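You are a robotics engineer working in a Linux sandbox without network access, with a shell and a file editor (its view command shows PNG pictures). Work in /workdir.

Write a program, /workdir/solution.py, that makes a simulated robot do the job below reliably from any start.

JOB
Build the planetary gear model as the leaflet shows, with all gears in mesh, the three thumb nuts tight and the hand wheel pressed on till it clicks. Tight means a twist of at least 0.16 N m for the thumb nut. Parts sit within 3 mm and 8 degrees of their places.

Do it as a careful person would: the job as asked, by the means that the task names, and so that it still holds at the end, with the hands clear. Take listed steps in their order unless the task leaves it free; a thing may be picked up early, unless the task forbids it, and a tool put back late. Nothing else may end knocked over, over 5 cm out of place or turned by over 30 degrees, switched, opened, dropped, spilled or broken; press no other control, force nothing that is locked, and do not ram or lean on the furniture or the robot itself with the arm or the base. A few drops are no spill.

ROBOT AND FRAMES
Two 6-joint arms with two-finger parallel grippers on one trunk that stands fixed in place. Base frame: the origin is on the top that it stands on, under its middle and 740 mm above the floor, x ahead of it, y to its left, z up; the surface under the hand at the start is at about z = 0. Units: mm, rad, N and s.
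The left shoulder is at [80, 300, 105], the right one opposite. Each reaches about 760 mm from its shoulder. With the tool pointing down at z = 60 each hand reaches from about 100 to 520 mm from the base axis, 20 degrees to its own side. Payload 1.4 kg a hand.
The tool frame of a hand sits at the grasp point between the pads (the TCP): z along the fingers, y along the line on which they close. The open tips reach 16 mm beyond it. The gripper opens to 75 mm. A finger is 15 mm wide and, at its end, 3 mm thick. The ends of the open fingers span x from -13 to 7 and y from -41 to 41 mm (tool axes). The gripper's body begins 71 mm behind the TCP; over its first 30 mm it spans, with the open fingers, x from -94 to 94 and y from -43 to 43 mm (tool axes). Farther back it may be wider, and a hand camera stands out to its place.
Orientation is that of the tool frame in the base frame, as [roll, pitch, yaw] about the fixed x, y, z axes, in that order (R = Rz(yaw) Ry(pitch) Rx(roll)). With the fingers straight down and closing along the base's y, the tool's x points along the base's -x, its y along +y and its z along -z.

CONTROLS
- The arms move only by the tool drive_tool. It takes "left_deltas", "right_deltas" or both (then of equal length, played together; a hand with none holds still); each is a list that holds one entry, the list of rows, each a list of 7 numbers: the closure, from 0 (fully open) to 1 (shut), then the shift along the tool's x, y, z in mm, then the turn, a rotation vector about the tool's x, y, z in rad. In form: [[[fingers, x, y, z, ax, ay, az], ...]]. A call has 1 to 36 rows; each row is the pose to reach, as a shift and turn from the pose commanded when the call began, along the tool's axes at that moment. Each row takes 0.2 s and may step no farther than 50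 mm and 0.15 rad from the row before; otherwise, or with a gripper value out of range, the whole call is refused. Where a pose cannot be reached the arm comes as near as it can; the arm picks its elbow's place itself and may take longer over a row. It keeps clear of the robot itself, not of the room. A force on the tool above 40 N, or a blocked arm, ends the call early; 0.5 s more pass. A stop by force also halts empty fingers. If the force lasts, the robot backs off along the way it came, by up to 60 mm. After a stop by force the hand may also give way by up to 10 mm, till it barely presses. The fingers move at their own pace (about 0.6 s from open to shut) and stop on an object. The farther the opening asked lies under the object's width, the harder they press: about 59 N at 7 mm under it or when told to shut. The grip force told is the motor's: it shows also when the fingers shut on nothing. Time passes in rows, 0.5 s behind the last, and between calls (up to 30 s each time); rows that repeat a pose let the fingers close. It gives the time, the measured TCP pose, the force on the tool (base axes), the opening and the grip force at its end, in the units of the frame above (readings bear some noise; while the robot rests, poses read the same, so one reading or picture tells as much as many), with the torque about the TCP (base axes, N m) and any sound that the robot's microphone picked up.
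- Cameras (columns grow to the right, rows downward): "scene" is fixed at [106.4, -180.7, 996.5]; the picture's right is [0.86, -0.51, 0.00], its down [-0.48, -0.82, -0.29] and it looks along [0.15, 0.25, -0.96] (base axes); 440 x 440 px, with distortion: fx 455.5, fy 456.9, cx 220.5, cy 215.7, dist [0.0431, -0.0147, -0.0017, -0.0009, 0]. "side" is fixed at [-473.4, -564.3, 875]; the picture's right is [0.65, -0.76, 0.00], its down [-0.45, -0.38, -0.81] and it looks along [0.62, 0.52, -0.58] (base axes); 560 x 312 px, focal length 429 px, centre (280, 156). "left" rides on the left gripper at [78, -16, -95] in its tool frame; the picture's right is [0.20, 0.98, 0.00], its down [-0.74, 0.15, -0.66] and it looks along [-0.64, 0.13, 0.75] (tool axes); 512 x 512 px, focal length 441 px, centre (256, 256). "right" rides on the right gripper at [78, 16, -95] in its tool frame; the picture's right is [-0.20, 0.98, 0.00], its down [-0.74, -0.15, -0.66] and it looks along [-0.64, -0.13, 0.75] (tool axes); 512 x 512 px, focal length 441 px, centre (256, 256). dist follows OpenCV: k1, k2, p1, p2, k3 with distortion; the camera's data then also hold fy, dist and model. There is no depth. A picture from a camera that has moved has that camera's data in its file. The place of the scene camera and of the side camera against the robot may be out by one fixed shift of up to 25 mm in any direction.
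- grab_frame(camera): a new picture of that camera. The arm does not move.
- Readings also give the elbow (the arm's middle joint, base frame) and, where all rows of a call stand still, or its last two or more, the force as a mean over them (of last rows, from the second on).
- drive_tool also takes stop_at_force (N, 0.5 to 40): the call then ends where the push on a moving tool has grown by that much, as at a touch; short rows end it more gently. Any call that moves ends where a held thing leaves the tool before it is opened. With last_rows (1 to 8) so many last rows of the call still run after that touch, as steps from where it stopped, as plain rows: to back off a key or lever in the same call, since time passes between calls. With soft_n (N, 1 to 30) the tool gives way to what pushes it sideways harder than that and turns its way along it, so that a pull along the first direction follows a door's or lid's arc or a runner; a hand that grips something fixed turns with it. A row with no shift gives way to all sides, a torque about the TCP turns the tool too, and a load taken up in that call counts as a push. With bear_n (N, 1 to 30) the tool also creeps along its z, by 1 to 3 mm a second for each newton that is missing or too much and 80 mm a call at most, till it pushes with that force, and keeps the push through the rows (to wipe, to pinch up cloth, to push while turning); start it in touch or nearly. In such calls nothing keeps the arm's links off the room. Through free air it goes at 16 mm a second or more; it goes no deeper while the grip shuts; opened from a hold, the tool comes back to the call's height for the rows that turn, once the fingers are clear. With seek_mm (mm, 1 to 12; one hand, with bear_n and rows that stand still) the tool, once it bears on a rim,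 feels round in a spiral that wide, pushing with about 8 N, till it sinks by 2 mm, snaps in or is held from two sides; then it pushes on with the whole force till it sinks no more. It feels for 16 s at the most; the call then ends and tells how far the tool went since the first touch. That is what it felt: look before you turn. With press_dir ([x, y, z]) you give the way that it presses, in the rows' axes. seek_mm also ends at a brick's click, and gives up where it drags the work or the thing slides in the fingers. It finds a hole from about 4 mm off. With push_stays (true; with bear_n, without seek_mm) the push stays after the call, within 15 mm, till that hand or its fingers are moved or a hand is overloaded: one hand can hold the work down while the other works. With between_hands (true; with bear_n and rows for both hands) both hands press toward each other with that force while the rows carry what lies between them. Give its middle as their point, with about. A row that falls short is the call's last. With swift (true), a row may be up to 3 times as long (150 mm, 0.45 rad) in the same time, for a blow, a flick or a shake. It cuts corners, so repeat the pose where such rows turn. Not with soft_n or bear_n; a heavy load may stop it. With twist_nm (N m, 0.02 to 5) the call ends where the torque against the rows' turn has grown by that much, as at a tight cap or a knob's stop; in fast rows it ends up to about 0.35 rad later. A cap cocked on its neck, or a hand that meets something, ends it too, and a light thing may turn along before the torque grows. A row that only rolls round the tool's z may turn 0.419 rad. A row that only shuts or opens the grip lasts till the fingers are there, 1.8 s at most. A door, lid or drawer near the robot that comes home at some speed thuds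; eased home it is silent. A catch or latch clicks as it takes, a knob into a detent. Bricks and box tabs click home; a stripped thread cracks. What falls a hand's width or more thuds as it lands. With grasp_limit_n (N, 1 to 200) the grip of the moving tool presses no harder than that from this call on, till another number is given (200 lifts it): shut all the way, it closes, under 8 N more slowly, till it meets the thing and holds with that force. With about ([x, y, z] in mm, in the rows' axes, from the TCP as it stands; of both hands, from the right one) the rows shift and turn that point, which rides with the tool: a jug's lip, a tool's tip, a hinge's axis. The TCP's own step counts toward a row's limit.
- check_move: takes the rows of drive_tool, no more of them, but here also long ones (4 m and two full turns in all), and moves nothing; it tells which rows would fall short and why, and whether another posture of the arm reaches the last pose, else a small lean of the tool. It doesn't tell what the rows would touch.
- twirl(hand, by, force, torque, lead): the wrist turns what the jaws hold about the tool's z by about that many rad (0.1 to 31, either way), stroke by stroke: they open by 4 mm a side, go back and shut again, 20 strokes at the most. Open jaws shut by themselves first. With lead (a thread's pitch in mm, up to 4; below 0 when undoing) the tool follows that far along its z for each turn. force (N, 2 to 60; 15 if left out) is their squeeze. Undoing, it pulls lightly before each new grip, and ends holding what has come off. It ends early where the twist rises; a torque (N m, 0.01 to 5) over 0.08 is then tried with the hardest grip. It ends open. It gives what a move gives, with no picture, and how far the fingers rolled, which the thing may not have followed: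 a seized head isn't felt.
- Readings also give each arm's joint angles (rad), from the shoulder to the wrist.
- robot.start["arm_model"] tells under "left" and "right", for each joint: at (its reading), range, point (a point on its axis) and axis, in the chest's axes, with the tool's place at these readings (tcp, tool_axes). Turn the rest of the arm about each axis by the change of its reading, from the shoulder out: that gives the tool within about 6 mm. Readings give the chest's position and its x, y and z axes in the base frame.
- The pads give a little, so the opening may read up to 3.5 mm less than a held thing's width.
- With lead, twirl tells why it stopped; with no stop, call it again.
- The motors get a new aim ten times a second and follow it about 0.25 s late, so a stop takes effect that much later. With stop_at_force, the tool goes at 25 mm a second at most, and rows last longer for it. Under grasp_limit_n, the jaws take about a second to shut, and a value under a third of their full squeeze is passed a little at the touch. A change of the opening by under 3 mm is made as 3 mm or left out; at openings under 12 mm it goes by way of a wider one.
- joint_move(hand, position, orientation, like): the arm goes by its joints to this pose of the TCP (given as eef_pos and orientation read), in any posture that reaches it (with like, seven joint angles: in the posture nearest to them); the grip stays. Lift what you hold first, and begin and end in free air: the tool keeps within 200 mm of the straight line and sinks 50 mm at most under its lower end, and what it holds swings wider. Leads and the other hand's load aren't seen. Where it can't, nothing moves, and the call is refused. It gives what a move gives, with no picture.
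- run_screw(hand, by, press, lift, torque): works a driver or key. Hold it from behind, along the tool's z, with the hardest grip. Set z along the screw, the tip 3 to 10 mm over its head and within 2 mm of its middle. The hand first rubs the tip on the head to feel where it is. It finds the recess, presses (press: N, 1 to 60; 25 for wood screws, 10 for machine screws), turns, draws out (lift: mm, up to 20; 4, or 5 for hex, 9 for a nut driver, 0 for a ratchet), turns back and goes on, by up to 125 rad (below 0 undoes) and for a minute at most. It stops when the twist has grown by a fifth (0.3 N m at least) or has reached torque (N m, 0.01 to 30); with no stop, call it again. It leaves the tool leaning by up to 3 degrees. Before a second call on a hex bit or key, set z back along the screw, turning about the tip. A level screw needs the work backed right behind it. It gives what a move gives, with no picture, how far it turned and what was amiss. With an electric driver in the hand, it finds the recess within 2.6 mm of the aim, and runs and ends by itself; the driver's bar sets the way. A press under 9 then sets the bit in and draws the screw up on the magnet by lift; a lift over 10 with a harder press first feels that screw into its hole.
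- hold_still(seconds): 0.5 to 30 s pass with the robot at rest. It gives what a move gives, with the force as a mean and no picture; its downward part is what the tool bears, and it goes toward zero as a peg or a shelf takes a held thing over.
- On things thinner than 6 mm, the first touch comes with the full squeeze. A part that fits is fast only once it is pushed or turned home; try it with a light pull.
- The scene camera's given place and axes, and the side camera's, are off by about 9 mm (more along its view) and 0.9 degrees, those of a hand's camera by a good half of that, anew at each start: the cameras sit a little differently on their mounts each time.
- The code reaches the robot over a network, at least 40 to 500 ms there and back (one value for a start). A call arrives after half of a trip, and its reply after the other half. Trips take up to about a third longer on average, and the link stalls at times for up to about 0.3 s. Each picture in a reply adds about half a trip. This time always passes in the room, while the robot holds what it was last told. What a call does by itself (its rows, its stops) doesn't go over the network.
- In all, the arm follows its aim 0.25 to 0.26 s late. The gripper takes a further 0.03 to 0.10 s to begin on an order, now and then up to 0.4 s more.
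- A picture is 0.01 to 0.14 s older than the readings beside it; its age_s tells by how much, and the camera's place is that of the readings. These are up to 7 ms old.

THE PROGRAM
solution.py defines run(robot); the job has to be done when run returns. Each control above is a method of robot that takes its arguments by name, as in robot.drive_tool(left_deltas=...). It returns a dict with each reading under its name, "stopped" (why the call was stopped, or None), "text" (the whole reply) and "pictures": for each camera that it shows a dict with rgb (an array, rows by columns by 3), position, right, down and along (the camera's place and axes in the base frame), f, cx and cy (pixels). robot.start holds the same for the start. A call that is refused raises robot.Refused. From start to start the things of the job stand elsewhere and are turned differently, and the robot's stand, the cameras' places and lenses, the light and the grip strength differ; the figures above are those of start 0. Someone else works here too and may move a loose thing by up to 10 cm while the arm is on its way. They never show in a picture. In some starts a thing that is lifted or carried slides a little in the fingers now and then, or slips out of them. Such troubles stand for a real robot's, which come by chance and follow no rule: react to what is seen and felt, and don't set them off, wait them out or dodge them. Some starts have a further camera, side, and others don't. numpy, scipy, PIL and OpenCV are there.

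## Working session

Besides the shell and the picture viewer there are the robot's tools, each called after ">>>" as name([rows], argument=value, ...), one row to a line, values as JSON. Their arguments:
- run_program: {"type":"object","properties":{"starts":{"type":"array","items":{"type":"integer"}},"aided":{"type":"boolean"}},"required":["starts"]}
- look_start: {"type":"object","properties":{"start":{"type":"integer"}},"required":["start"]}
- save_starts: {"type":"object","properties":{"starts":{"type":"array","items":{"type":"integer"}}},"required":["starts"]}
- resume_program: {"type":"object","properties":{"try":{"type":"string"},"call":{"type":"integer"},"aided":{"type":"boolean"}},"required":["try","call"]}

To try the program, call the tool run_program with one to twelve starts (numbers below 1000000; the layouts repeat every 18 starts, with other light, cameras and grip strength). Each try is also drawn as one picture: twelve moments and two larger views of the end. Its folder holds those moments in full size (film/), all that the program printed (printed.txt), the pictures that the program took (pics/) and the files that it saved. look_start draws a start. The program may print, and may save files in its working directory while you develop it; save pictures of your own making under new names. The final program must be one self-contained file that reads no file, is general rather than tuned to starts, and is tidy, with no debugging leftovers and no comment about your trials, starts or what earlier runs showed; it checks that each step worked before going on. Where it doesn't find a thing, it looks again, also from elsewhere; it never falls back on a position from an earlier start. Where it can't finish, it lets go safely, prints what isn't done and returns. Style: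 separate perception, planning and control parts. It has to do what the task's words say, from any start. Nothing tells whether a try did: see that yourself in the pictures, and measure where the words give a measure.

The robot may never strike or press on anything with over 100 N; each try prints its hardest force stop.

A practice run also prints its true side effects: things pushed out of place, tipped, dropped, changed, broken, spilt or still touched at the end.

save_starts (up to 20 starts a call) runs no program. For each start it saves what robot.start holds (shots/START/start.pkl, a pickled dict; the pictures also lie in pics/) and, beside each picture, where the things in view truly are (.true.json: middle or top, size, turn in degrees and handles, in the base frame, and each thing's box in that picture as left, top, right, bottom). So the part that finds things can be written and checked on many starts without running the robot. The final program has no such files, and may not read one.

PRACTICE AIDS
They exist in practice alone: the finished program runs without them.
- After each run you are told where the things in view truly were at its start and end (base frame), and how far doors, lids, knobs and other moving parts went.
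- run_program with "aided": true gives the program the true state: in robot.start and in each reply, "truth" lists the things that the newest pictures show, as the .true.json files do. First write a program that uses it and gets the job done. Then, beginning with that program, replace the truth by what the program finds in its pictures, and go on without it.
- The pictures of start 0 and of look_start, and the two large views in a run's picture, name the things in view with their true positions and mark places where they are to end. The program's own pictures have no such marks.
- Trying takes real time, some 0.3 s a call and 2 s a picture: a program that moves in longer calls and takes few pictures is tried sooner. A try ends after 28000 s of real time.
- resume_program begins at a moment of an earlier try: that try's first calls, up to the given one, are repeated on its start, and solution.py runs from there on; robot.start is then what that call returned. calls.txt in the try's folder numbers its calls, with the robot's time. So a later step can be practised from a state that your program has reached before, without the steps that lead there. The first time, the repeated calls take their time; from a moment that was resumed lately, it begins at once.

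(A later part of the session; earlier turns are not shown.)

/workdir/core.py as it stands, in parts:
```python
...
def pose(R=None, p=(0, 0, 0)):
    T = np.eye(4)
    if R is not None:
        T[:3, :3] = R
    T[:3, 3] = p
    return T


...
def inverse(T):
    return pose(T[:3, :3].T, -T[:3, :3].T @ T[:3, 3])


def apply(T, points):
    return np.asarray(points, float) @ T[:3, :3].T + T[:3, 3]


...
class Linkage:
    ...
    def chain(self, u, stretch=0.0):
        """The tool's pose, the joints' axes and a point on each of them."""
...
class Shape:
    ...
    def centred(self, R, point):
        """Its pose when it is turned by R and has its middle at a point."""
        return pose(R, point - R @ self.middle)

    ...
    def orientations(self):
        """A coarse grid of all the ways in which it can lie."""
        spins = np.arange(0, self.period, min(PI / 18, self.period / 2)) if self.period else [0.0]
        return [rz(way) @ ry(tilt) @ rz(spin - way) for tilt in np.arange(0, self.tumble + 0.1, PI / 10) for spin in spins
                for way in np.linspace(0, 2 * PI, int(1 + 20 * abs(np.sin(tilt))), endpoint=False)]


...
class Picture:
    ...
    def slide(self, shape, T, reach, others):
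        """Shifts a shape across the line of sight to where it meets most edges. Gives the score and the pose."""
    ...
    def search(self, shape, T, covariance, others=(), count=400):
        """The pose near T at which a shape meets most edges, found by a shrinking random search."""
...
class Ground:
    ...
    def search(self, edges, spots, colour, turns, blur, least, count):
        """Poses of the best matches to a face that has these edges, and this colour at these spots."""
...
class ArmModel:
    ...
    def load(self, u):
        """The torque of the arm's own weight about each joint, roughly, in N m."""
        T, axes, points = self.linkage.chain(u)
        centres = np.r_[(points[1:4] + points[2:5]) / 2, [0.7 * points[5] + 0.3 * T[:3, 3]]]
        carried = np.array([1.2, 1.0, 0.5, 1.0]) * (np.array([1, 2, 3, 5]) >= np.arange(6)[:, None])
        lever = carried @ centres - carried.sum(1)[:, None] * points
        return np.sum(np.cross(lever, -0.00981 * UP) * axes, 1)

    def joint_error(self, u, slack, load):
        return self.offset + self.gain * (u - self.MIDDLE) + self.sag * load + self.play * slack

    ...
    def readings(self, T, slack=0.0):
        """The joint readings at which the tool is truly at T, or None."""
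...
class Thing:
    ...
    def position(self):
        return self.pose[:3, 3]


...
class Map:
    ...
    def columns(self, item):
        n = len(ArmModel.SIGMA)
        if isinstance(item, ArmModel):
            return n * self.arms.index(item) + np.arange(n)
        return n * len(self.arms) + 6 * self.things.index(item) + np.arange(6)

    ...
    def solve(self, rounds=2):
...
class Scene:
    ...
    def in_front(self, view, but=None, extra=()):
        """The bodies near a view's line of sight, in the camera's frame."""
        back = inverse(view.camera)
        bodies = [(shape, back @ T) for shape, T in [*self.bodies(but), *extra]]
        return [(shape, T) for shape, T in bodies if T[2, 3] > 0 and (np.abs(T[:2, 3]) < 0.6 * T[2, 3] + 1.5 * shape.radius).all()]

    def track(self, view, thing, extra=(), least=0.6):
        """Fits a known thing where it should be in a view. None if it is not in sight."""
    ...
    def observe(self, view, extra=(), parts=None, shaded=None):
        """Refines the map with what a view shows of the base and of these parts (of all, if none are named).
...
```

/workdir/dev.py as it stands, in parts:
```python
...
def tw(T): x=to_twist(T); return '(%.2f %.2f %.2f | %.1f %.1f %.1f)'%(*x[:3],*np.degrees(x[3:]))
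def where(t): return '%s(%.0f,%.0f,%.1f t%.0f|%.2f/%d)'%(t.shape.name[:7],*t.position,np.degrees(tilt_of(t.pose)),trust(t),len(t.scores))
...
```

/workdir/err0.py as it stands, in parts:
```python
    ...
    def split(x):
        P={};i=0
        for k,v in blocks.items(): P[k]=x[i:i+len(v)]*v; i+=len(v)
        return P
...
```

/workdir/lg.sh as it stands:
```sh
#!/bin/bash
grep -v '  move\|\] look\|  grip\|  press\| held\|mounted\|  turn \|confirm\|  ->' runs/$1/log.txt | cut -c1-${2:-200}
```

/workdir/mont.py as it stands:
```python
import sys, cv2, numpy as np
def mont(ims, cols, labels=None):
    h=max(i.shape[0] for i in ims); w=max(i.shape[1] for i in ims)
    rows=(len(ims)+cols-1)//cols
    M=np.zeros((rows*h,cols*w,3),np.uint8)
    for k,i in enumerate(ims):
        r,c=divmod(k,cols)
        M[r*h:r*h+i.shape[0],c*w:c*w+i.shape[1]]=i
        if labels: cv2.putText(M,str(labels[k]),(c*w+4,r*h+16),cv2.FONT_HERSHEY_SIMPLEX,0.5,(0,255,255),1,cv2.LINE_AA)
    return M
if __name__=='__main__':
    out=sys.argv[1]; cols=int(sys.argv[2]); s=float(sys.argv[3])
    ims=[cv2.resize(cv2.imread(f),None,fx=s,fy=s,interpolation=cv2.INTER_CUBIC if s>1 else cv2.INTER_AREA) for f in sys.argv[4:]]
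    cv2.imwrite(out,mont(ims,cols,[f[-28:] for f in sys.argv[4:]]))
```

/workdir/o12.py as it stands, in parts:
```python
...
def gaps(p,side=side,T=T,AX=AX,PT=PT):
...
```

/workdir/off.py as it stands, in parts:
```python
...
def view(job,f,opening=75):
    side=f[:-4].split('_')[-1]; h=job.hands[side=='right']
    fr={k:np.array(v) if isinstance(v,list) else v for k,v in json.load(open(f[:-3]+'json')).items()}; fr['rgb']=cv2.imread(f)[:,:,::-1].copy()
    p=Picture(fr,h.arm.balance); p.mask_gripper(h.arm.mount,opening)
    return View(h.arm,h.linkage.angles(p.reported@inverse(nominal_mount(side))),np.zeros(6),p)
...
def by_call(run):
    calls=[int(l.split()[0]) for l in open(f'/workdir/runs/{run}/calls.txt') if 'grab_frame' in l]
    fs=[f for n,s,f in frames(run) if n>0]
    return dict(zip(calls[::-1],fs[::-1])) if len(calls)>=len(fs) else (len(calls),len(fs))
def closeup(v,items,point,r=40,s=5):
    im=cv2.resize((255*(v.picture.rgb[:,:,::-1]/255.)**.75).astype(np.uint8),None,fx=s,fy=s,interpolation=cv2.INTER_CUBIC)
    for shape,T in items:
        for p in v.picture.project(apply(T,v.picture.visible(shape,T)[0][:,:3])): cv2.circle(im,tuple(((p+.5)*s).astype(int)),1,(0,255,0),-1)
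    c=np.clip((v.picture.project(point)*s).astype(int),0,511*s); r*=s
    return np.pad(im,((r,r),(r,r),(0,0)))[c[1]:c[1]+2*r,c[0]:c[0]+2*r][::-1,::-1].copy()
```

View /workdir/runs/041_start84/pics/000_side.png

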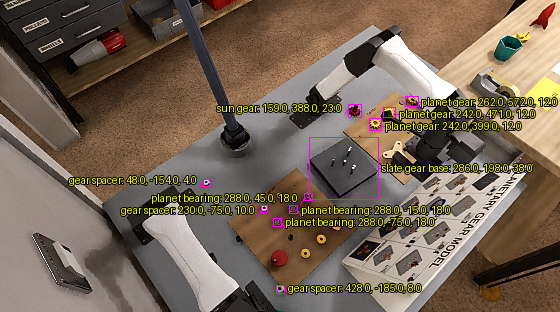

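View /workdir/runs/041_start84/pics/000_scene.png

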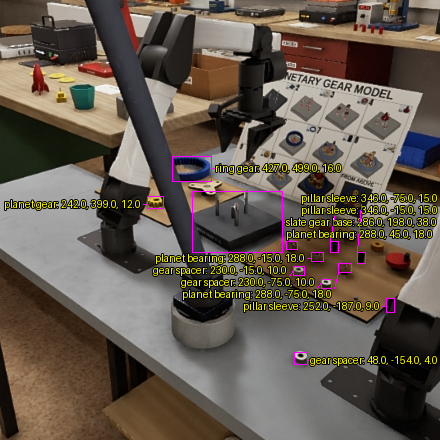

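```bash
cd /workdir && ls shots | tr '\n' ' '; python3 - <<'E'
import json,glob
for s in range(18):
    f=glob.glob(f'/workdir/shots/{s}/**/*scene*.true.json',recursive=True)
    if not f: continue
    d=json.load(open(f[0])); d=d if isinstance(d,list) else d.get('things',d)
    if s==0: print(d[:2]); print([x['name'] for x in d])
    print(s,[(x['name'][:10],x.get('middle') or x.get('top'),x.get('turn')) for x in d if 'base' in x['name'] or 'slate' in x['name']])
E
grep -n 'base (' runs/036_start69/log.txt | head -1 | cut -c1-120; sed -n '/^\[135\]/p' runs/036_start69/log.txt | cut -c1-300
```

```text
0 1 10 11 12 13 14 15 16 17 2 3 4 5 6 7 8 9 [{'name': 'slate gear base', 'centre': [330.0, 148.0, 38.0], 'size': [150.0, 150.0, 76.0], 'yaw': -83.0, 'tilt': 0, 'foot_top_z': [0.0, 76.0], 'box': [187, 124, 279, 212]}, {'name': 'gear spacer', 'centre': [280.0, -5.0, 10.0], 'size': [18.0, 18.0, 8.0], 'yaw': -90.0, 'tilt': 0, 'foot_top_z': [6.0, 14.0], 'box': [245, 229, 254, 238]}]
['slate gear base', 'gear spacer', 'gear spacer', 'gear spacer', 'gear spacer', 'planet bearing', 'pillar sleeve', 'planet bearing', 'planet gear', 'pillar sleeve', 'planet bearing', 'planet gear', 'pillar sleeve', 'sun gear', 'ring gear', 'gear bridge']
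0 [('slate gear', None, None)]
1 [('slate gear', None, None)]
2 [('slate gear', None, None)]
3 [('slate gear', None, None)]
4 [('slate gear', None, None)]
5 [('slate gear', None, None)]
6 [('slate gear', None, None)]
7 [('slate gear', None, None)]
8 [('slate gear', None, None)]
9 [('slate gear', None, None)]
10 [('slate gear', None, None)]
11 [('slate gear', None, None)]
12 [('slate gear', None, None)]
13 [('slate gear', None, None)]
14 [('slate gear', None, None)]
15 [('slate gear', None, None)]
16 [('slate gear', None, None)]
17 [('slate gear', None, None)]
16:[224] base (280.67 207.41 25.16 | 0.0 0.2 -0.2) bench [ -0.05 412.66  91.84] 22.0 lacking [] bearing(297,68,13.9 t0|4
[135] !! drive_tool stopped in row 9 (right hand): the arm was blocked (forearm on something outside); the commanded pose is now the measured one []
[135] TEXT drive_tool ['the right forearm leant on something, up to 150 N', 'hardest press of base, trunk or arm so far: 146 N', 'stops so far: 1', 'stopped in row 9 (right hand): the arm was blocked (forearm on something outside); the commanded pose is now the measured one'] ['stopped', 'text', 'ti
[135] TROUBLE ('the right hand was stopped on its way: stopped in row 9 (right hand): the arm was blocked (forearm on something outside); the commanded pose is now the measured one',) <- survey survey search visit travel
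```

```bash
cd /workdir && cat > o10.py <<'E'
from off import *
from mont import mont
run='039_start73'; fr=by_call(run); job=load(run,1256); sc=job.scene
p=sc.base.position*(1,1,0)+(308-322,-52-35,10)
V=[view(job,fr[n]) for n in (623,628,632,634,664,666,680,682)]
for v in V: sc.observe(v,parts=[])
S=[(v.picture,inverse(v.camera),sc.in_front(v)) for v in V]
t=time.time()
def merit(T): return np.mean([pic.slide(SLEEVE,b@T,2,o)[0] for pic,b,o in S])
best=max((SLEEVE.centred(R,p+d) for R in SLEEVE.orientations() for d in ((0,0,0),(2,0,0),(0,2,0))),key=merit); print(merit(best),time.time()-t,tw(best),best[:3,2])
th=sc.map.add(SLEEVE,best,(3,3,3,.15,.15,.15))
for k in range(3):
    for v in V:
        v.fits.pop(th,None); f=sc.track(v,th); 
        if f:
            th.scores[v.number]=f.score
            if f.score>.3: v.fits[th]=f
        sc.map.solve(1)
    print(where(th),apply(th.pose,SLEEVE.middle),th.pose[:3,2],np.round(list(th.scores.values()),2))
cv2.imwrite('view/a.png',mont([closeup(v,[(SLEEVE,inverse(v.camera)@th.pose)],apply(inverse(v.camera),p),48,4) for v in V],4,['']*8))
E
python3 o10.py
```

```text
0.5077414021164021 1.7606053352355957 (303.83 -62.42 4.71 | -53.8 5.0 0.0) [0.07 0.81 0.59]
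sleeve(305,-63,5.5 t54|-0.47/8) [304.76 -55.44  10.77] [-0.01  0.81  0.59] [0.36 0.36 0.59 0.33 0.46 0.49 0.47 0.33]
sleeve(305,-63,5.2 t55|-0.51/8) [304.86 -55.26  10.44] [-0.01  0.82  0.58] [0.34 0.37 0.56 0.35 0.47 0.48 0.46 0.34]
sleeve(305,-63,5.5 t56|-0.53/8) [305.07 -55.43  10.6 ] [-0.01  0.83  0.56] [0.32 0.37 0.55 0.36 0.49 0.47 0.44 0.34]
```

View /workdir/view/a.png

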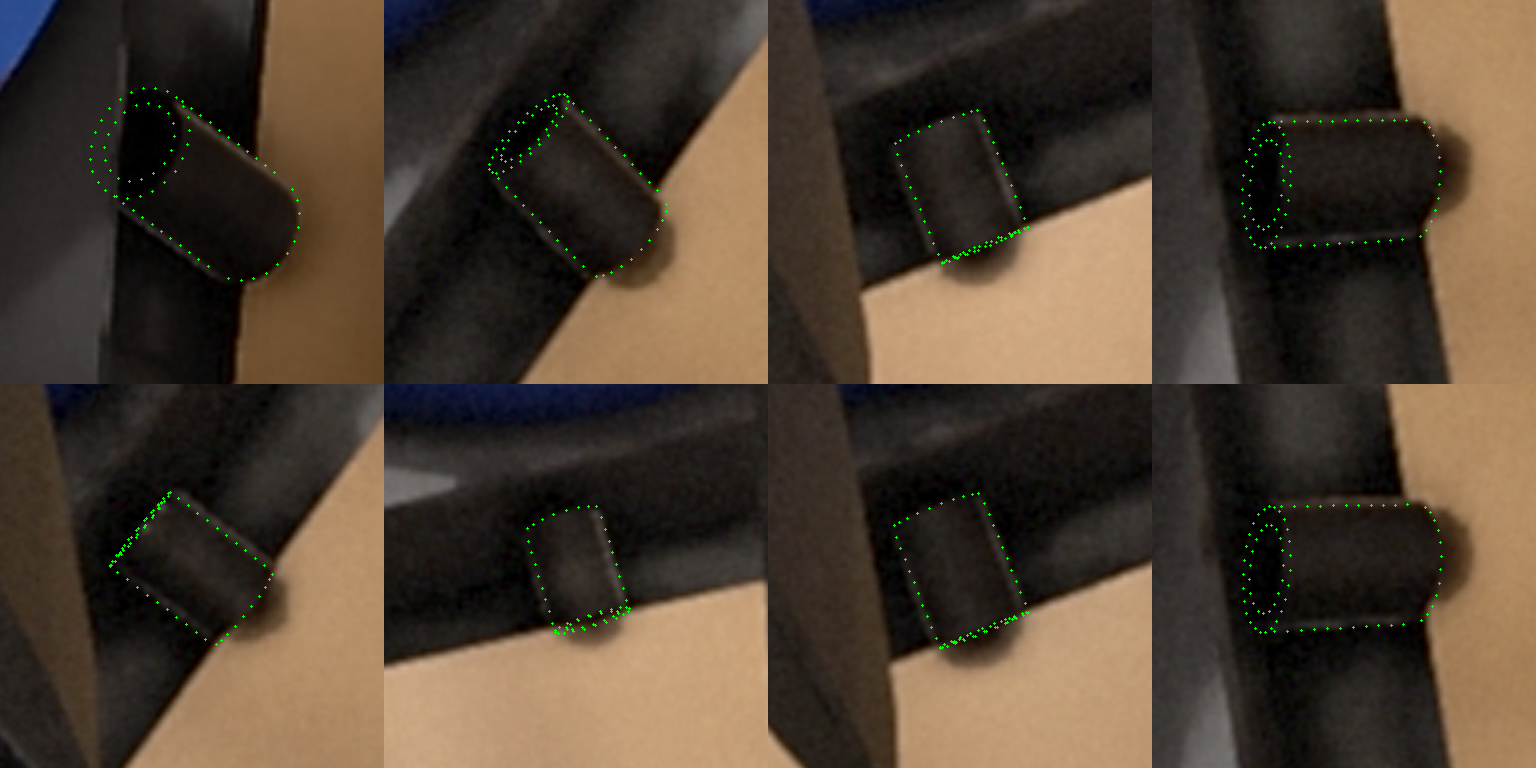

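```bash
cd /workdir && cat > o10.py <<'E'
from off import *
import json
def truth(s):
    f=glob.glob(f'/workdir/shots/{s%18}/**/*scene*.true.json',recursive=True)[0]
    return [x for x in json.load(open(f)) if 'slate' in x['name']][0]
print([(s,truth(s)['centre'][:2]) for s in range(18)])
for run in sorted(glob.glob('runs/039_*')):
    run=run[5:]; ns=sorted(int(f.split('_')[-1][:-3]) for f in glob.glob(f'runs/{run}/state_*'))
    job=load(run,ns[min(20,len(ns)-1)]); s=int(run.split('start')[1])
    print(s,'base err',(job.scene.base.position[:2]-truth(s)['centre'][:2]).round(0),end=' ')
    for h in job.hands:
        a=h.arm; x=a.x*a.SIGMA; c=job.scene.map.columns(a); sd=np.sqrt(np.diag(job.scene.map.covariance)[c])*a.SIGMA
        print('| foot',x[27:30].round(1),'off',np.degrees(x[:6]).round(1),end=' ')
    print()
print(sd[27:32],np.degrees(sd[:6]))
E
python3 o10.py
```

```text
Traceback (most recent call last):
  File "/workdir/o10.py", line 6, in <module>
    print([(s,truth(s)['centre'][:2]) for s in range(18)])
              ~~~~~^^^
  File "/workdir/o10.py", line 5, in truth
    return [x for x in json.load(open(f)) if 'slate' in x['name']][0]
                                                        ~^^^^^^^^
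TypeError: string indices must be integers, not 'str'
```

```bash
cd /workdir && sed -i "s/return \[x for x in json.load(open(f)) if/d=json.load(open(f)); return [x for x in (d['things'] if isinstance(d,dict) else d) if/" o10.py && python3 o10.py
```

```text
[(0, [330.0, 148.0]), (1, [321.0, 35.0]), (2, [333.0, 55.0]), (3, [315.0, 44.0]), (4, [314.0, 42.0]), (5, [324.0, 37.0]), (6, [320.0, 42.0]), (7, [261.0, 139.0]), (8, [333.0, -54.0]), (9, [330.0, 145.0]), (10, [313.0, 142.0]), (11, [314.0, 50.0]), (12, [286.0, 198.0]), (13, [317.0, 53.0]), (14, [312.0, -53.0]), (15, [267.0, 207.0]), (16, [320.0, -55.0]), (17, [320.0, -53.0])]
72 base err [-6.  5.] | foot [-1.2 -1.5  0.2] off [ 1.8  0.6  0.3  1.9 -1.6 -2.3] | foot [ 6.9 -5.5  1.3] off [ 1.  -0.  -0.1 -0.4  2.2 -2. ] 
73 base err [-3. -3.] | foot [ 4.8 -3.8  0.7] off [ 0.1 -0.7  0.1  1.2  0.1  1.3] | foot [ 1.9 -1.6  0.2] off [ 0.2 -0.7  0.7  0.6 -0.5  2.1] 
75 base err [-6.  4.] | foot [ 3.9 -1.4 -2.9] off [ 0.2 -0.  -0.1  2.9  0.6 -5. ] | foot [ 0.1 -1.7 -0.7] off [ 0.  -0.2  0.3  0.8  1.1 -2.3] 
76 base err [-1. -4.] | foot [ 1.5 -0.9  1.5] off [ 0.3  0.6  0.3 -0.2 -1.   3.6] | foot [ 2.1 -7.3 -0.9] off [-0.2  0.1  0.6  0.7  1.5 -0.2] 
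78 base err [ 9. -5.] | foot [8.7 0.2 0.8] off [-0.1 -0.1 -0.3 -0.6 -1.5 -0.1] | foot [ 3.5 -2.2  2.1] off [-0.6 -0.   0.9 -1.4  0.6  2.3] 
79 base err [-5. -6.] | foot [ 2.4 -2.4  0.7] off [-0.2  0.1  0.2  0.8 -1.6  0.5] | foot [ 1.8 -1.7 -3.2] off [ 0.2  0.7  0.5  2.8 -2.8  1.5] 
80 base err [6. 6.] | foot [-3.8 -1.2 -2.6] off [-0.2  0.5 -0.9 -1.6  2.4 -4.2] | foot [5.9 3.7 2. ] off [-0.3  0.1  0.6  0.1  0.6 -1.7] 
81 base err [-5.  1.] | foot [ 7.5 -2.9 -1.8] off [ 0.7  0.7 -0.2  3.3  0.7 -0.2] | foot [ 0.6 -2.9  0.9] off [ 0.9  1.1 -0.  -0.6 -0.   0.5] 
84 base err [-15.   2.] | foot [-8.7  1.6 -1.4] off [-0.6  0.8 -0.1  1.   0.5 -1. ] | foot [ 2.9  0.4 -5.3] off [-1.  -0.7 -0.5  5.4  2.3  0. ] 
86 base err [7. 1.] | foot [-2.  -0.9 -0.1] off [-0.6  0.4 -0.7 -2.4  1.5 -1.6] | foot [4.9 2.4 0.1] off [ 0.1 -0.5  0.4 -0.5 -0.6  0.4] 
[0.66 0.64 1.24 0.   0.  ] [0.13 0.58 0.44 0.2  0.03 0.1 ]
```

```bash
cd /workdir && sed -n '/^\[337\]/,/^\[347\]/p' runs/039_start84/log.txt | cut -c1-200; cat > o10.py <<'E'
from off import *
import o12
p=np.load('selfp.npy')
def g(h,u):
    T,AX,PT=h.linkage.chain(u); G=o12.gaps(p,np.array([-h.inward]),T[None],AX[None],PT[None])[:,0]
    i=np.unravel_index(G.argmin(),G.shape); return round(G.min(),1),i,T[:3,3].round(0)
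run='039_start84'
job=load(run,343); h=job.hands[1]
print('after',g(h,h.u),g(h,h.u+h.arm.joint_error(h.u,0,h.arm.load(h.u))),h.tool)
fr=by_call(run)
for n in fr:
    if 337<n<344:
        v=view(job,fr[n]); print(n,g(h,v.u),g(h,v.u+h.arm.joint_error(v.u,0,h.arm.load(v.u))))
T=h.tool
for z in range(60,10,-5):
    T[2,3]=z; u=h.arm.readings(T); print(z,g(h,u),g(h,u+h.arm.joint_error(u,0,h.arm.load(u))))
E
python3 o10.py
```

```text
[337] take right spacer(34,-150,0.2 t0|0.68/4) cost 5.7 RELAY [126.   2.   0.] tilt 0.00
[342] look right jit (-0.00 -0.02 -0.02 | 0.0 -0.0 0.0) BASE -1.00 spac:0.70
[343] !! drive_tool stopped in row 3 (right hand): the force on the tool passed its limit at 59 N (the readings are from after the stop) (hand on the robot's body); the commanded pose is now the measu
[343] TROUBLE ("the right hand was stopped: stopped in row 3 (right hand): the force on the tool passed its limit at 59 N (the readings are from after the stop) (hand on the robot's body); the command
spacer on post 2: the right hand was stopped: stopped in row 3 (right hand): the force on the tool passed its limit at 59 N (the readings are from after the stop) (hand on the robot's body); the comma
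[343] ##### recover spacer on post 2 None t=309 cpu=68 real=556 mem=258
[346]   grip 75.0  F[ 0.  -0.3 -0.1] T[ 0.    0.   -0.01] w74.9
[347]   grip 75.0  F[-4.4  1.9 17.7] T[-0.79  0.08 -0.15] w74.9
after (np.float64(16.7), (np.int64(5), np.int64(5)), array([  25., -130.,   78.])) (np.float64(-2.6), (np.int64(5), np.int64(5)), array([  31., -153.,   78.])) [[   1.     -0.      0.01   35.35]
 [  -0.     -1.      0.   -151.7 ]
 [   0.01   -0.     -1.     69.41]
 [   0.      0.      0.      1.  ]]
342 (np.float64(15.5), (np.int64(5), np.int64(5)), array([  25., -131.,   76.])) (np.float64(-4.4), (np.int64(5), np.int64(5)), array([  32., -154.,   76.]))
60 (np.float64(16.6), (np.int64(5), np.int64(5)), array([  25., -130.,   69.])) (np.float64(-6.5), (np.int64(5), np.int64(5)), array([  31., -152.,   68.]))
55 (np.float64(13.4), (np.int64(5), np.int64(6)), array([  25., -130.,   64.])) (np.float64(-6.5), (np.int64(5), np.int64(5)), array([  31., -152.,   63.]))
50 (np.float64(10.4), (np.int64(5), np.int64(6)), array([  25., -130.,   59.])) (np.float64(-6.5), (np.int64(5), np.int64(5)), array([  31., -152.,   58.]))
45 (np.float64(7.9), (np.int64(5), np.int64(6)), array([  25., -130.,   54.])) (np.float64(-6.4), (np.int64(5), np.int64(5)), array([  31., -152.,   53.]))
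40 (np.float64(6.2), (np.int64(5), np.int64(6)), array([  24., -130.,   49.])) (np.float64(-8.2), (np.int64(5), np.int64(6)), array([  31., -152.,   48.]))
35 (np.float64(5.4), (np.int64(5), np.int64(6)), array([  24., -130.,   44.])) (np.float64(-11.9), (np.int64(5), np.int64(6)), array([  31., -152.,   43.]))
30 (np.float64(5.3), (np.int64(5), np.int64(6)), array([  24., -130.,   39.])) (np.float64(-13.6), (np.int64(5), np.int64(6)), array([  31., -152.,   38.]))
25 (np.float64(5.4), (np.int64(5), np.int64(6)), array([  24., -130.,   34.])) (np.float64(-13.5), (np.int64(5), np.int64(6)), array([  31., -152.,   33.]))
20 (np.float64(5.4), (np.int64(5), np.int64(6)), array([  24., -130.,   29.])) (np.float64(-13.4), (np.int64(5), np.int64(6)), array([  31., -152.,   28.]))
15 (np.float64(4.2), (np.int64(5), np.int64(7)), array([  24., -130.,   24.])) (np.float64(-13.4), (np.int64(5), np.int64(6)), array([  31., -152.,   23.]))
```

```bash
cd /workdir && sed -n '/^\[616\]/,/^\[700\]/p' runs/039_start78/log.txt | grep -v '\] look' | cut -c1-240 | head -60; ls runs/039_start78 | grep state | tr '\n' ' '
```

```text
[616] !! drive_tool stopped in row 16 (right hand): the held thing left the tool; the commanded pose is now the measured one []
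[616] TROUBLE ('the sleeve has slipped from the fingers', array([359.14, -72.67, 117.37])) <- build advance bring mount travel follow note
sleeve on post 3: the sleeve has slipped from the fingers
[616] ##### recover sleeve on post 3 [359.14 -72.67 117.37] t=861 cpu=96 real=1309 mem=397
[619]   grip 75.0  F[0.4 0.1 0.1] T[ 0.02 -0.01 -0.01] w75.1
[620]   grip 75.0  F[ 0.6 -0.2 -0.7] T[-0.03  0.02  0.02] w75.1
[623]  ONPIN sleeve None 0.15 seen 0.50
[625]  ONPIN sleeve None 0.21 seen 0.52
[627]  ONPIN sleeve None 0.15 seen 0.57
[627] search (array([359.14, -72.67, 117.37]), (0.0, 0.8, -0.8)) ['sleeve']
[630] confirm sleeve(351,-171,2.8 t27|0.00/1) sleeve(374,-122,11.0 t89|0.30/1)
[642]   -> sleeve(373,-122,12.1 t90|0.97/8)
[642] ##### recovered bridge(427,202,19.9 t0|4.75/17) hand wh(426,-292,5.8 t0|4.38/16) sleeve(373,-122,12.1 t90|0.97/8) thumb n(463,-171,5.6 t0|3.83/22) thumb n(462,-231,5.6 t0|3.69/21) thumb n(489,-345,0.8 t6|1.78/8)
[642] ===== sleeve on post 3  t=904 cpu=102 real=1345 mem=397
[642] take right sleeve(373,-122,12.1 t90|0.97/8) cost 12.8 RELAY [ 198.65 -175.56   19.08] tilt 0.68
[645]   move [-0.5 -0.4 -0.6] F [-0.2 -0.2  0.4]
[647]   grip 23.0  F[-0.6 -0.1 -0.2] T[-0.02 -0.03 -0.03] w23.0
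[648]   move [-0.3  0.1  1.2] F [-0.5 -0.1  0.8]
[649]   move [0.3 0.8 2.7] F [ 1.9 -2.4  7. ]
[650]   move [0.4 0.9 2.2] F [-1.2 -2.  11.8]
[651]   grip 0.0  F[-0.8 -1.5 11.4] T[-1.22 -0.33 -0.19] w12.2
[652]   move [ 1.3  0.6 -5.4] F [-0.3  0.3 -1.1] (48.42 -158.88 19.49 | -87.9 -17.9 -2.2)
[652] set_down [ 198.65 -175.56   19.08] 12.788685513548458
[654] !! drive_tool None ['right hand out of reach, approached as far as the arm can']
[657] !! drive_tool None ['right hand out of reach, approached as far as the arm can']
[660] !! drive_tool None ['right hand out of reach, approached as far as the arm can']
[660] TROUBLE ('the right hand was stopped on its way: out of reach',) <- build advance bring set_down travel
sleeve on post 3: the right hand was stopped on its way: out of reach
[660] ##### recover sleeve on post 3 None t=936 cpu=103 real=1375 mem=397
[665] set_down [ 198.64 -175.6    19.08] 3.4212934000040813
[667] !! drive_tool None ['right hand out of reach, approached as far as the arm can']
[670] !! drive_tool None ['right hand out of reach, approached as far as the arm can']
[673] !! drive_tool None ['right hand out of reach, approached as far as the arm can']
[673] TROUBLE ('the right hand was stopped on its way: out of reach',) <- build recover set_down travel
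sleeve on post 3: the right hand was stopped on its way: out of reach
[673] ##### recover sleeve on post 3 None t=952 cpu=103 real=1394 mem=397
[678] set_down [ 198.64 -175.6    19.08] 3.4212650955130193
[681]  held 0.71 seen 0.56 (0.00 0.00 0.00 | 0.0 0.0 0.0) part in base (-123.20 -216.93 12.68 | -2.1 -173.9 27.9)
[682]   move [-0.4  0.8 -1.4] F [0.8 0.3 0.5] (-126.59 -214.50 -1.72 | -1.8 -174.8 24.5)
[683]   move [-0.7  0.8  0.1] F [0.  0.  2.3] (-126.95 -214.45 -7.52 | -1.6 -174.7 23.4)
[684]   grip 20.2  F[-0.7  0.9  1.4] T[-0.02  0.03 -0.01] w20.0
[685] !! drive_tool None ['right hand out of reach, approached as far as the arm can']
[685]   move [ 1.5  0.3 -6.1] F [-0.1  0.4 -1.3]
[686]   grip 75.0  F[-1.4 -0.6 -0.9] T[-0.04  0.    0.  ] w75.1
[686] search (array([ 197.93, -174.74,   17.79]),) ['sleeve']
[688] !! drive_tool None ['right hand out of reach, approached as far as the arm can']
[689] confirm sleeve(195,-182,-0.1 t0|0.30/1) sleeve(194,-182,0.0 t0|0.27/1) sleeve(336,-120,8.4 t7|0.00/1)
[691] !! drive_tool None ['right hand out of reach, approached as far as the arm can']
[694] !! drive_tool None ['right hand out of reach, approached as far as the arm can']
[697] !! drive_tool None ['right hand out of reach, approached as far as the arm can']
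[700] !! drive_tool None ['right hand out of reach, approached as far as the arm can']
state_130.gz state_166.gz state_204.gz state_216.gz state_233.gz state_271.gz state_304.gz state_324.gz state_347.gz state_356.gz state_366.gz state_388.gz state_424.gz state_470.gz state_507.gz state_539.gz state_560.gz state_566.gz state_586.gz state_605.gz state_616.gz state_642.gz state_660.gz state_673.gz state_721.gz state_732.gz state_743.gz state_754.gz state_765.gz state_785.gz 
```

```bash
cd /workdir && python3 - <<'E'
import glob,re,numpy as np
A=[];B=[]
for f in sorted(glob.glob('runs/039_*/log.txt')):
    st=None; L=open(f).read().split('\n')
    for l in L:
        if '] take' in l: st='pre'; what=l; n=0
        elif st and 'grip 0.0' in l or 'TROUBLE' in l: st=None
        elif st and '  move' in l:
            F=np.array(re.search(r'F \[(.*?)\]',l).group(1).split(),float); e=np.array(re.search(r'move \[(.*?)\]',l).group(1).split(),float)
            A.append((np.linalg.norm(F),f[9:16],l[:70],what[:70]))
A.sort(reverse=True); print(len(A),np.percentile([a[0] for a in A],[50,90,95,99]))
for a in A[:45]:
    if '86' not in a[1]: print('%.1f'%a[0],*a[1:])
E
./lg.sh 039_start72 250 | sed -n '/^\[3[7-9][0-9]\]/p' | cut -c1-250; sed -n '/^\[38[0-9]\]/p;/^\[39[0-7]\]/p' runs/039_start72/log.txt | cut -c1-200
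```

```text
624 [ 1.12249722  1.98922062  2.44274392 25.69390603]
28.4 start72 [395]   move [ 10.8 -10.6   6. ] F [ -3.7 -16.3  23. ] [389] take left planet (277,532,4.7 t12|1.41/6) cost 6.5  tilt 0.28
13.2 start72 [392]   move [ 5.5 -3.9  4.4] F [-4.5 -2.4 12.2] [389] take left planet (277,532,4.7 t12|1.41/6) cost 6.5  tilt 0.28
12.0 start78 [650]   move [0.4 0.9 2.2] F [-1.2 -2.  11.8] [642] take right sleeve(373,-122,12.1 t90|0.97/8) cost 12.8 RELAY [ 19
7.6 start78 [649]   move [0.3 0.8 2.7] F [ 1.9 -2.4  7. ] [642] take right sleeve(373,-122,12.1 t90|0.97/8) cost 12.8 RELAY [ 19
4.1 start80 [858]   move [ 0.6 -0.2  0.5] F [ 4.1 -0.4  0.4] [849] take right thumb n(510,-420,2.9 t25|1.09/9) cost 7.2 RELAY [198.
3.8 start81 [677]   move [-0.1  0.5 -1.9] F [ 1.4 -3.5  0.6] [669] take left thumb n(452,-63,5.7 t0|3.05/27) cost 3.8  tilt 0.40
3.1 start75 [504]   move [ 0.2  0.9 -0.3] F [-2.7 -1.4 -0.7] [496] take right sleeve(391,-102,6.0 t0|3.92/14) cost 2.9  tilt 0.00
3.0 start75 [752]   move [-1.5 -0.8 -0.7] F [ 2.2  1.7 -1. ] [745] take right thumb n(451,-101,5.6 t0|2.29/11) cost 3.0  tilt 0.20
2.8 start73 [505]   move [-0.5 -0.5 -0.2] F [-2.8 -0.4 -0.1] [501] take right sleeve(393,-229,6.2 t0|2.60/19) cost 3.3  tilt 0.20
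2.8 start73 [181]   move [-0.1  0.2 -1.1] F [1.2 0.  2.5] [174] take right spacer(277,-168,6.1 t0|2.23/9) cost 2.0  tilt 0.20
2.7 start79 [285]   move [-0.4 -0.9 -0.7] F [-2.5 -1.1 -0.1] [277] take right spacer(233,-234,6.2 t0|2.66/10) cost 1.9  tilt 0.20
2.7 start72 [558]   move [-0.4  0.1 -0.2] F [ 1.7 -2.1 -0.1] [550] take left sleeve(396,-58,6.1 t0|2.61/12) cost 3.7  tilt 0.00
2.7 start79 [598]   move [ 1.2 -1.1  2.3] F [ 2.5 -0.9  0.2] [595] take left thumb n(398,-14,5.7 t0|4.17/18) cost 3.3  tilt 0.20
2.6 start79 [703]   move [-0.3  0.4 -1.3] F [ 1.9 -1.8  0. ] [697] take left thumb n(397,-74,5.8 t0|4.08/18) cost 3.6  tilt 0.40
2.6 start72 [254]   move [-0.6 -0.9  0.5] F [-1.9  1.8  0. ] [248] take left bearing(338,-60,14.0 t0|2.99/12) cost 2.0  tilt 0.00
2.5 start78 [183]   move [-0.6 -0.6  0.2] F [-1.5  2.   0.1] [174] take left spacer(288,-109,6.0 t0|1.91/8) cost 2.1  tilt 0.20
2.5 start79 [601]   move [ 0.3 -0.2 -0.9] F [ 1.3 -2.1  0.3] [595] take left thumb n(398,-14,5.7 t0|4.17/18) cost 3.3  tilt 0.20
2.5 start72 [181]   move [-0.9 -0.2 -1.2] F [ 0.   2.4 -0.5] [173] take left spacer(281,-121,6.1 t0|1.79/7) cost 2.0  tilt 0.00
2.4 start84 [477]   move [ 0.8  0.9 -1.7] F [-2.  -1.4  0.1] [469] take right spacer(411,-182,5.0 t30|1.65/11) cost 7.5 RELAY [126.
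2.4 start80 [856]   move [-1.9 -0.3 -1.1] F [ 1.9 -0.3  1.5] [849] take right thumb n(510,-420,2.9 t25|1.09/9) cost 7.2 RELAY [198.
2.4 start81 [581]   move [-0.3  0.9 -1.3] F [ 1.9 -1.5  0.1] [575] take left sleeve(393,-64,6.1 t0|2.36/23) cost 3.3  tilt 0.00
2.4 start80 [333]   move [ 0.2 -0.9 -2.3] F [-0.7  0.9  2.1] [330] take right bearing(343,-320,14.0 t0|2.86/16) cost 1.8  tilt 0.00
2.4 start81 [673]   move [-1.3 -0.7 -2.5] F [-1.2  1.5 -1.4] [669] take left thumb n(452,-63,5.7 t0|3.05/27) cost 3.8  tilt 0.40
2.4 start76 [144]   move [-0.3 -1.  -0.6] F [2.1 1.  0.4] [141] take right spacer(278,-170,6.0 t0|2.83/10) cost 2.1  tilt 0.20
2.4 start72 [557]   move [ 0.6 -0.1  0.2] F [ 0.6 -2.2  0.6] [550] take left sleeve(396,-58,6.1 t0|2.61/12) cost 3.7  tilt 0.00
2.3 start75 [549]   move [-0.4  0.8 -0.1] F [ 1.9 -1.   0.9] [542] take right thumb n(327,-332,3.5 t26|1.74/8) cost 3.0  tilt 0.05
2.3 start79 [535]   move [-0.3  0.9 -0.5] F [ 1.2 -1.9 -0.6] [532] take left sleeve(338,-73,6.1 t0|4.57/19) cost 3.0  tilt 0.00
2.3 start81 [772]   move [ 1.2  1.3 -0. ] F [ 1.3 -1.6  1. ] [765] take left thumb n(451,-3,5.8 t0|0.63/5) cost 3.2  tilt 0.40
2.3 start72 [231]   move [-1.2 -0.6  0.3] F [ 1.2 -1.9 -0.3] [223] take left bearing(336,0,13.8 t0|2.50/11) cost 1.7  tilt 0.00
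2.2 start76 [824]   move [ 0.7 -0.3 -0.1] F [-2.2 -0.3  0.3] [816] take right hand wh(418,-291,6.0 t0|3.34/11) cost 2.3  tilt 0.21
2.2 start80 [596]   move [-0.2  0.1  0.3] F [-2.2  0.  -0.2] [589] take right sleeve(401,-320,6.1 t0|3.80/25) cost 2.6  tilt 0.00
[389]  ONPIN planet gear z 7.73 (seat 8) 0.68 seen 0.85
[389] ===== planet gear on post 2 placed z 7.73 t=591 cpu=84 real=925 mem=315
[389] ===== planet gear on post 3  t=591 cpu=84 real=925 mem=315
[389] take left planet (277,532,4.7 t12|1.41/6) cost 6.5  tilt 0.28
[396] !! drive_tool stopped in row 4 (left hand): the force on the tool passed its limit at 41 N (the readings are from after the stop); the commanded pose is now the measured one []
[396] TEXT drive_tool ['stops so far: 1, the hardest at 41 N', 'stopped in row 4 (left hand): the force on the tool passed its limit at 41 N (the readings are from after the stop); the commanded pose is now the measured one'] ['stopped', 'text', 'tim
[396] TROUBLE ('the left hand was stopped: stopped in row 4 (left hand): the force on the tool passed its limit at 41 N (the readings are from after the stop); the commanded pose is now the measured one',) <- build advance bring take settle move
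[396] ##### recover planet gear on post 3 None t=604 cpu=84 real=934 mem=315
[380]   move [ 0.5 -0.7  1.2] F [0.8 0.4 1.6] (-17.88 30.51 23.99 | 0.1 -0.2 -75.6)
[381]   move [ 0.4 -0.   0.6] F [-0.2  0.3 -0.1] (-17.54 30.85 23.90 | -0.0 -0.2 -75.4)
[382]   move [-0.3  1.  -0.7] F [-1.5  0.9 -0.6] (-18.02 32.15 22.54 | 0.1 0.0 -75.3)
[383] look left jit (-0.12 -0.35 -0.09 | 0.0 -0.0 0.0) BASE 0.61 
[383]  held 0.57 seen 0.77 (0.11 0.26 0.67 | -0.2 -0.1 -0.1) part in base (-18.69 31.31 22.77 | -0.0 0.0 -75.3)
[383]  mounted sun gear 0.62 seen 0.61 (-0.14 -0.24 -0.41 | -0.1 -0.2 0.2) z 7.59 yaw 0.7
[383]  mounted planet gear 0.77 seen 0.31 (-0.77 0.28 -0.25 | 0.0 -0.2 0.0) z 7.75 yaw -14.9
[384]   move [-0.2 -0.   0.5] F [ 0.2 -0.5  0.7] (-18.44 31.23 23.39 | 0.0 -0.1 -75.6)
[385] look left jit (-0.12 -0.15 -0.06 | -0.0 -0.0 0.0) BASE 0.61 
[385]  held 0.56 seen 0.77 (0.05 0.29 0.67 | -0.2 0.0 0.1) part in base (-18.21 31.55 23.46 | 0.1 0.1 -75.4)
[385]  mounted sun gear 0.61 seen 0.61 (-0.17 -0.31 -0.44 | -0.2 -0.2 -0.2) z 7.56 yaw 0.5
[385]  mounted planet gear 0.78 seen 0.31 (-0.79 0.28 -0.25 | 0.0 -0.2 -0.0) z 7.75 yaw -14.9
[386]   press 7 3.7s F[ 0.6 -0.9  7.1] T[-0.05  0.    0.02] w38.8 (-18.29 31.35 6.91 | 0.1 -0.0 -75.5)
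[387]   grip 46.8  F[0.1 0.2 0.1] T[ 0.05 -0.02  0.  ] w46.9
[388]   move [ 0.5 -0.9 -2. ] F [-0.7  0.7  0. ]
[389] look left jit (-0.00 0.35 0.09 | -0.0 -0.0 -0.0) BASE 0.50 
[389]  ONPIN planet gear z 7.73 (seat 8) 0.68 seen 0.85
[389]  mounted sun gear 0.57 seen 0.90 (-0.27 -0.13 -0.23 | 0.1 -0.2 0.0) z 7.77 yaw 0.5
[389]  mounted planet gear 0.81 seen 0.52 (-0.75 0.28 -0.10 | 0.0 -0.2 -0.4) z 7.90 yaw 14.6
[389] ===== planet gear on post 2 placed z 7.73 t=591 cpu=84 real=925 mem=315
[389] ===== planet gear on post 3  t=591 cpu=84 real=925 mem=315
[389] take left planet (277,532,4.7 t12|1.41/6) cost 6.5  tilt 0.28
[391] look left jit (0.01 -0.01 -0.02 | 0.0 0.0 -0.0) BASE -1.00 plan:0.60
[392]   move [ 5.5 -3.9  4.4] F [-4.5 -2.4 12.2]
[393] look left jit (-0.47 -0.64 -0.22 | 0.0 -0.0 0.0) BASE -1.00 plan:0.55
[394]   grip 50.0  F[ -3.5 -10.8  15.9] T[ 1.42 -0.91  0.19] w51.3
[395]   move [ 10.8 -10.6   6. ] F [ -3.7 -16.3  23. ]
[396] !! drive_tool stopped in row 4 (left hand): the force on the tool passed its limit at 41 N (the readings are from after the stop); the commanded pose is now the measured one []
[396] TEXT drive_tool ['stops so far: 1, the hardest at 41 N', 'stopped in row 4 (left hand): the force on the tool passed its limit at 41 N (the readings are from after the stop); the commanded pose 
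[396] TROUBLE ('the left hand was stopped: stopped in row 4 (left hand): the force on the tool passed its limit at 41 N (the readings are from after the stop); the commanded pose is now the measured o
[396] ##### recover planet gear on post 3 None t=604 cpu=84 real=934 mem=315
```

```bash
cd /workdir && cp -r src old/src_1500 && python3 -c "
import numpy as np; np.set_printoptions(precision=1,suppress=True); p=np.load('selfp.npy'); print(p[36:])" && cat > o13.py <<'E'
from off import *
y,c,side,T,AX,PT,U=pickle.load(open('self_all.pkl','rb'))
L=load('039_start84',129).hands; link={1:L[0].linkage,-1:L[1].linkage}
def finger_rows(m):
    rows=[]
    for up, back, thick in ((0, -7, 3), (8, -13, 4.3), (16, -19, 5.6), (28, -30, 7.6), (40, -41, 12.5), (53, -53, 18)):
        rows += [(7, 0, TIP - up), (7, thick, TIP - up), (back / 2, 0.7 * thick, TIP - up), (back, 0, TIP - up), (back, 3, TIP - up)]
    return [(*r,m) for r in rows]
def hb(m,rail=True):
    F=np.array(finger_rows(m)+[(-7,11.5,-66,16),(-44,9.5,-70,15),(-79,.5,-67,22)])
    F=np.vstack([F*(1,s,1,1)+(0,s*37.5,0,0) for s in (1,-1)])
    B=[(84,18,-106,16),(84,-18,-106,16),(58,0,-115,20),(32,0,-123,22),(-46,0,-109,45),(-43,0,-165,39)]+[(x,yy,-89,18) for x in (-76,-44,-12) for yy in (-25,0,25)]*rail
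    return np.r_[F,B]
def seg(P,a,b):
    d=b-a; return norm(P-a-np.clip((P-a)@d/(d@d),0,1)[:,None]*d,axis=1)
def own(l,u,H):
    T,axes,(foot,sh,el,kn,wr,_)=l.chain(u)
    P=np.r_[apply(T,H[:,:3]),[kn,wr+67*axes[4]+(kn-wr)/6]]; r=np.r_[H[:,3],50,40]
    g=foot*(1,1,0); q=np.maximum(np.abs(P-g)-(36,113,64),0)
    return (np.min([seg(P,g,g+60*UP)-47,norm(P-(foot+sh)/2,axis=1)-58,seg(P,sh,el)-36,seg(P,np.zeros(3),65*UP)-47,seg(P,np.array([-4.,0,98]),np.array([-201.,0,500]))-26,norm(q,axis=1)],0)-r).min()
for m,rail in ((0,0),(0,1),(2,1)):
    H=hb(m,rail); g=np.array([own(link[s],u,H) for s,u in zip(side,U)])
    print(m,rail,'bad',(~y).sum(),'bad with gap>0,3,6,10',[int((~y&(g>k)).sum()) for k in (0,3,6,10)],'ok with gap<0,-3,-6,-10',[int((y&(g<-k)).sum()) for k in (0,3,6,10)],'ok in 0..6',int((y&(g>0)&(g<6)).sum()))
E
python3 o13.py
```

```text
[  67.5   12.2   39.8   50.    -0.9   46.6   57.7   36.4   46.6   64.7
   26.2 -201.    -3.9   60.3   11.3    0.    -2.    98.    36.1  113.1
   64.5]
0 0 bad 1679 bad with gap>0,3,6,10 [29, 12, 3, 1] ok with gap<0,-3,-6,-10 [127, 80, 65, 50] ok in 0..6 158
0 1 bad 1679 bad with gap>0,3,6,10 [29, 12, 3, 1] ok with gap<0,-3,-6,-10 [127, 80, 65, 50] ok in 0..6 158
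2 1 bad 1679 bad with gap>0,3,6,10 [23, 8, 3, 1] ok with gap<0,-3,-6,-10 [153, 86, 68, 50] ok in 0..6 155
```

```bash
cd /workdir && cat >> o13.py <<'E'
H=hb(0,1); g=np.array([own(link[s],u,H) for s,u in zip(side,U)])
import collections
def which(l,u):
    return int(np.argmin([own(l,u,H[k:k+1]) for k in range(len(H))]))
print(collections.Counter((tuple(H[which(link[side[i]],U[i])].round(0).tolist()),int(side[i])) for i in np.where(y&(g<-4))[0]))
print([(tuple(H[which(link[side[i]],U[i])].round(0).tolist()),int(side[i]),round(g[i])) for i in np.where(~y&(g>3))[0]])
E
python3 o13.py | tail -2
```

```text
Counter({((84.0, -18.0, -106.0, 16.0), -1): 37, ((84.0, 18.0, -106.0, 16.0), 1): 34, ((84.0, 18.0, -106.0, 16.0), -1): 2, ((-7.0, 40.0, 16.0, 0.0), -1): 1, ((7.0, 40.0, 16.0, 0.0), -1): 1, ((-7.0, -49.0, -66.0, 16.0), -1): 1, ((7.0, -56.0, -37.0, 0.0), -1): 1})
[((7.0, 56.0, -37.0, 0.0), -1, 4), ((84.0, 18.0, -106.0, 16.0), -1, 5), ((84.0, 18.0, -106.0, 16.0), -1, 4), ((84.0, 18.0, -106.0, 16.0), -1, 5), ((84.0, 18.0, -106.0, 16.0), -1, 7), ((84.0, -18.0, -106.0, 16.0), 1, 13), ((7.0, -50.0, -24.0, 0.0), 1, 6), ((-79.0, -38.0, -67.0, 22.0), 1, 4), ((-30.0, -40.0, -12.0, 0.0), 1, 5), ((-26.0, -50.0, -37.0, 0.0), 1, 4), ((-15.0, -43.0, -12.0, 0.0), 1, 4), ((7.0, 38.0, 16.0, 0.0), 1, 9)]
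```

```bash
cd /workdir && python3 - <<'E'
import cv2,numpy as np,glob
from mont import mont
ims=[]
for s in (12,):
    for c in ('scene','side'):
        f=glob.glob(f'/workdir/shots/{s}/pics/*{c}.png')
        print(f)
        if f: im=cv2.imread(f[0]); ims.append(cv2.resize(im,None,fx=2.5 if c=='scene' else 2.5,fy=2.5,interpolation=cv2.INTER_CUBIC))
print([i.shape for i in ims])
for s in range(18): print(s,[f.split('_')[-1] for f in glob.glob(f'/workdir/shots/{s}/pics/*.png')])
for k,i in enumerate(ims): cv2.imwrite(f'/workdir/view/{"ab"[k]}.png',i)
E
```

```text
['/workdir/shots/12/pics/000_scene.png']
['/workdir/shots/12/pics/000_side.png']
[(1100, 1100, 3), (780, 1400, 3)]
0 ['scene.png', 'left.png', 'right.png', 'side.png']
1 ['scene.png', 'left.png', 'right.png', 'side.png']
2 ['scene.png', 'left.png', 'right.png', 'side.png']
3 ['scene.png', 'left.png', 'right.png', 'side.png']
4 ['scene.png', 'left.png', 'right.png', 'side.png']
5 ['scene.png', 'left.png', 'right.png', 'side.png']
6 ['scene.png', 'left.png', 'right.png', 'side.png']
7 ['scene.png', 'left.png', 'right.png', 'side.png']
8 ['scene.png', 'left.png', 'right.png', 'side.png']
9 ['scene.png', 'left.png', 'right.png', 'side.png']
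10 ['scene.png', 'left.png', 'right.png', 'side.png']
11 ['scene.png', 'left.png', 'right.png', 'side.png']
12 ['scene.png', 'left.png', 'right.png', 'side.png']
13 ['scene.png', 'left.png', 'right.png', 'side.png']
14 ['scene.png', 'left.png', 'right.png', 'side.png']
15 ['scene.png', 'left.png', 'right.png', 'side.png']
16 ['scene.png', 'left.png', 'right.png', 'side.png']
17 ['scene.png', 'left.png', 'right.png', 'side.png']
```

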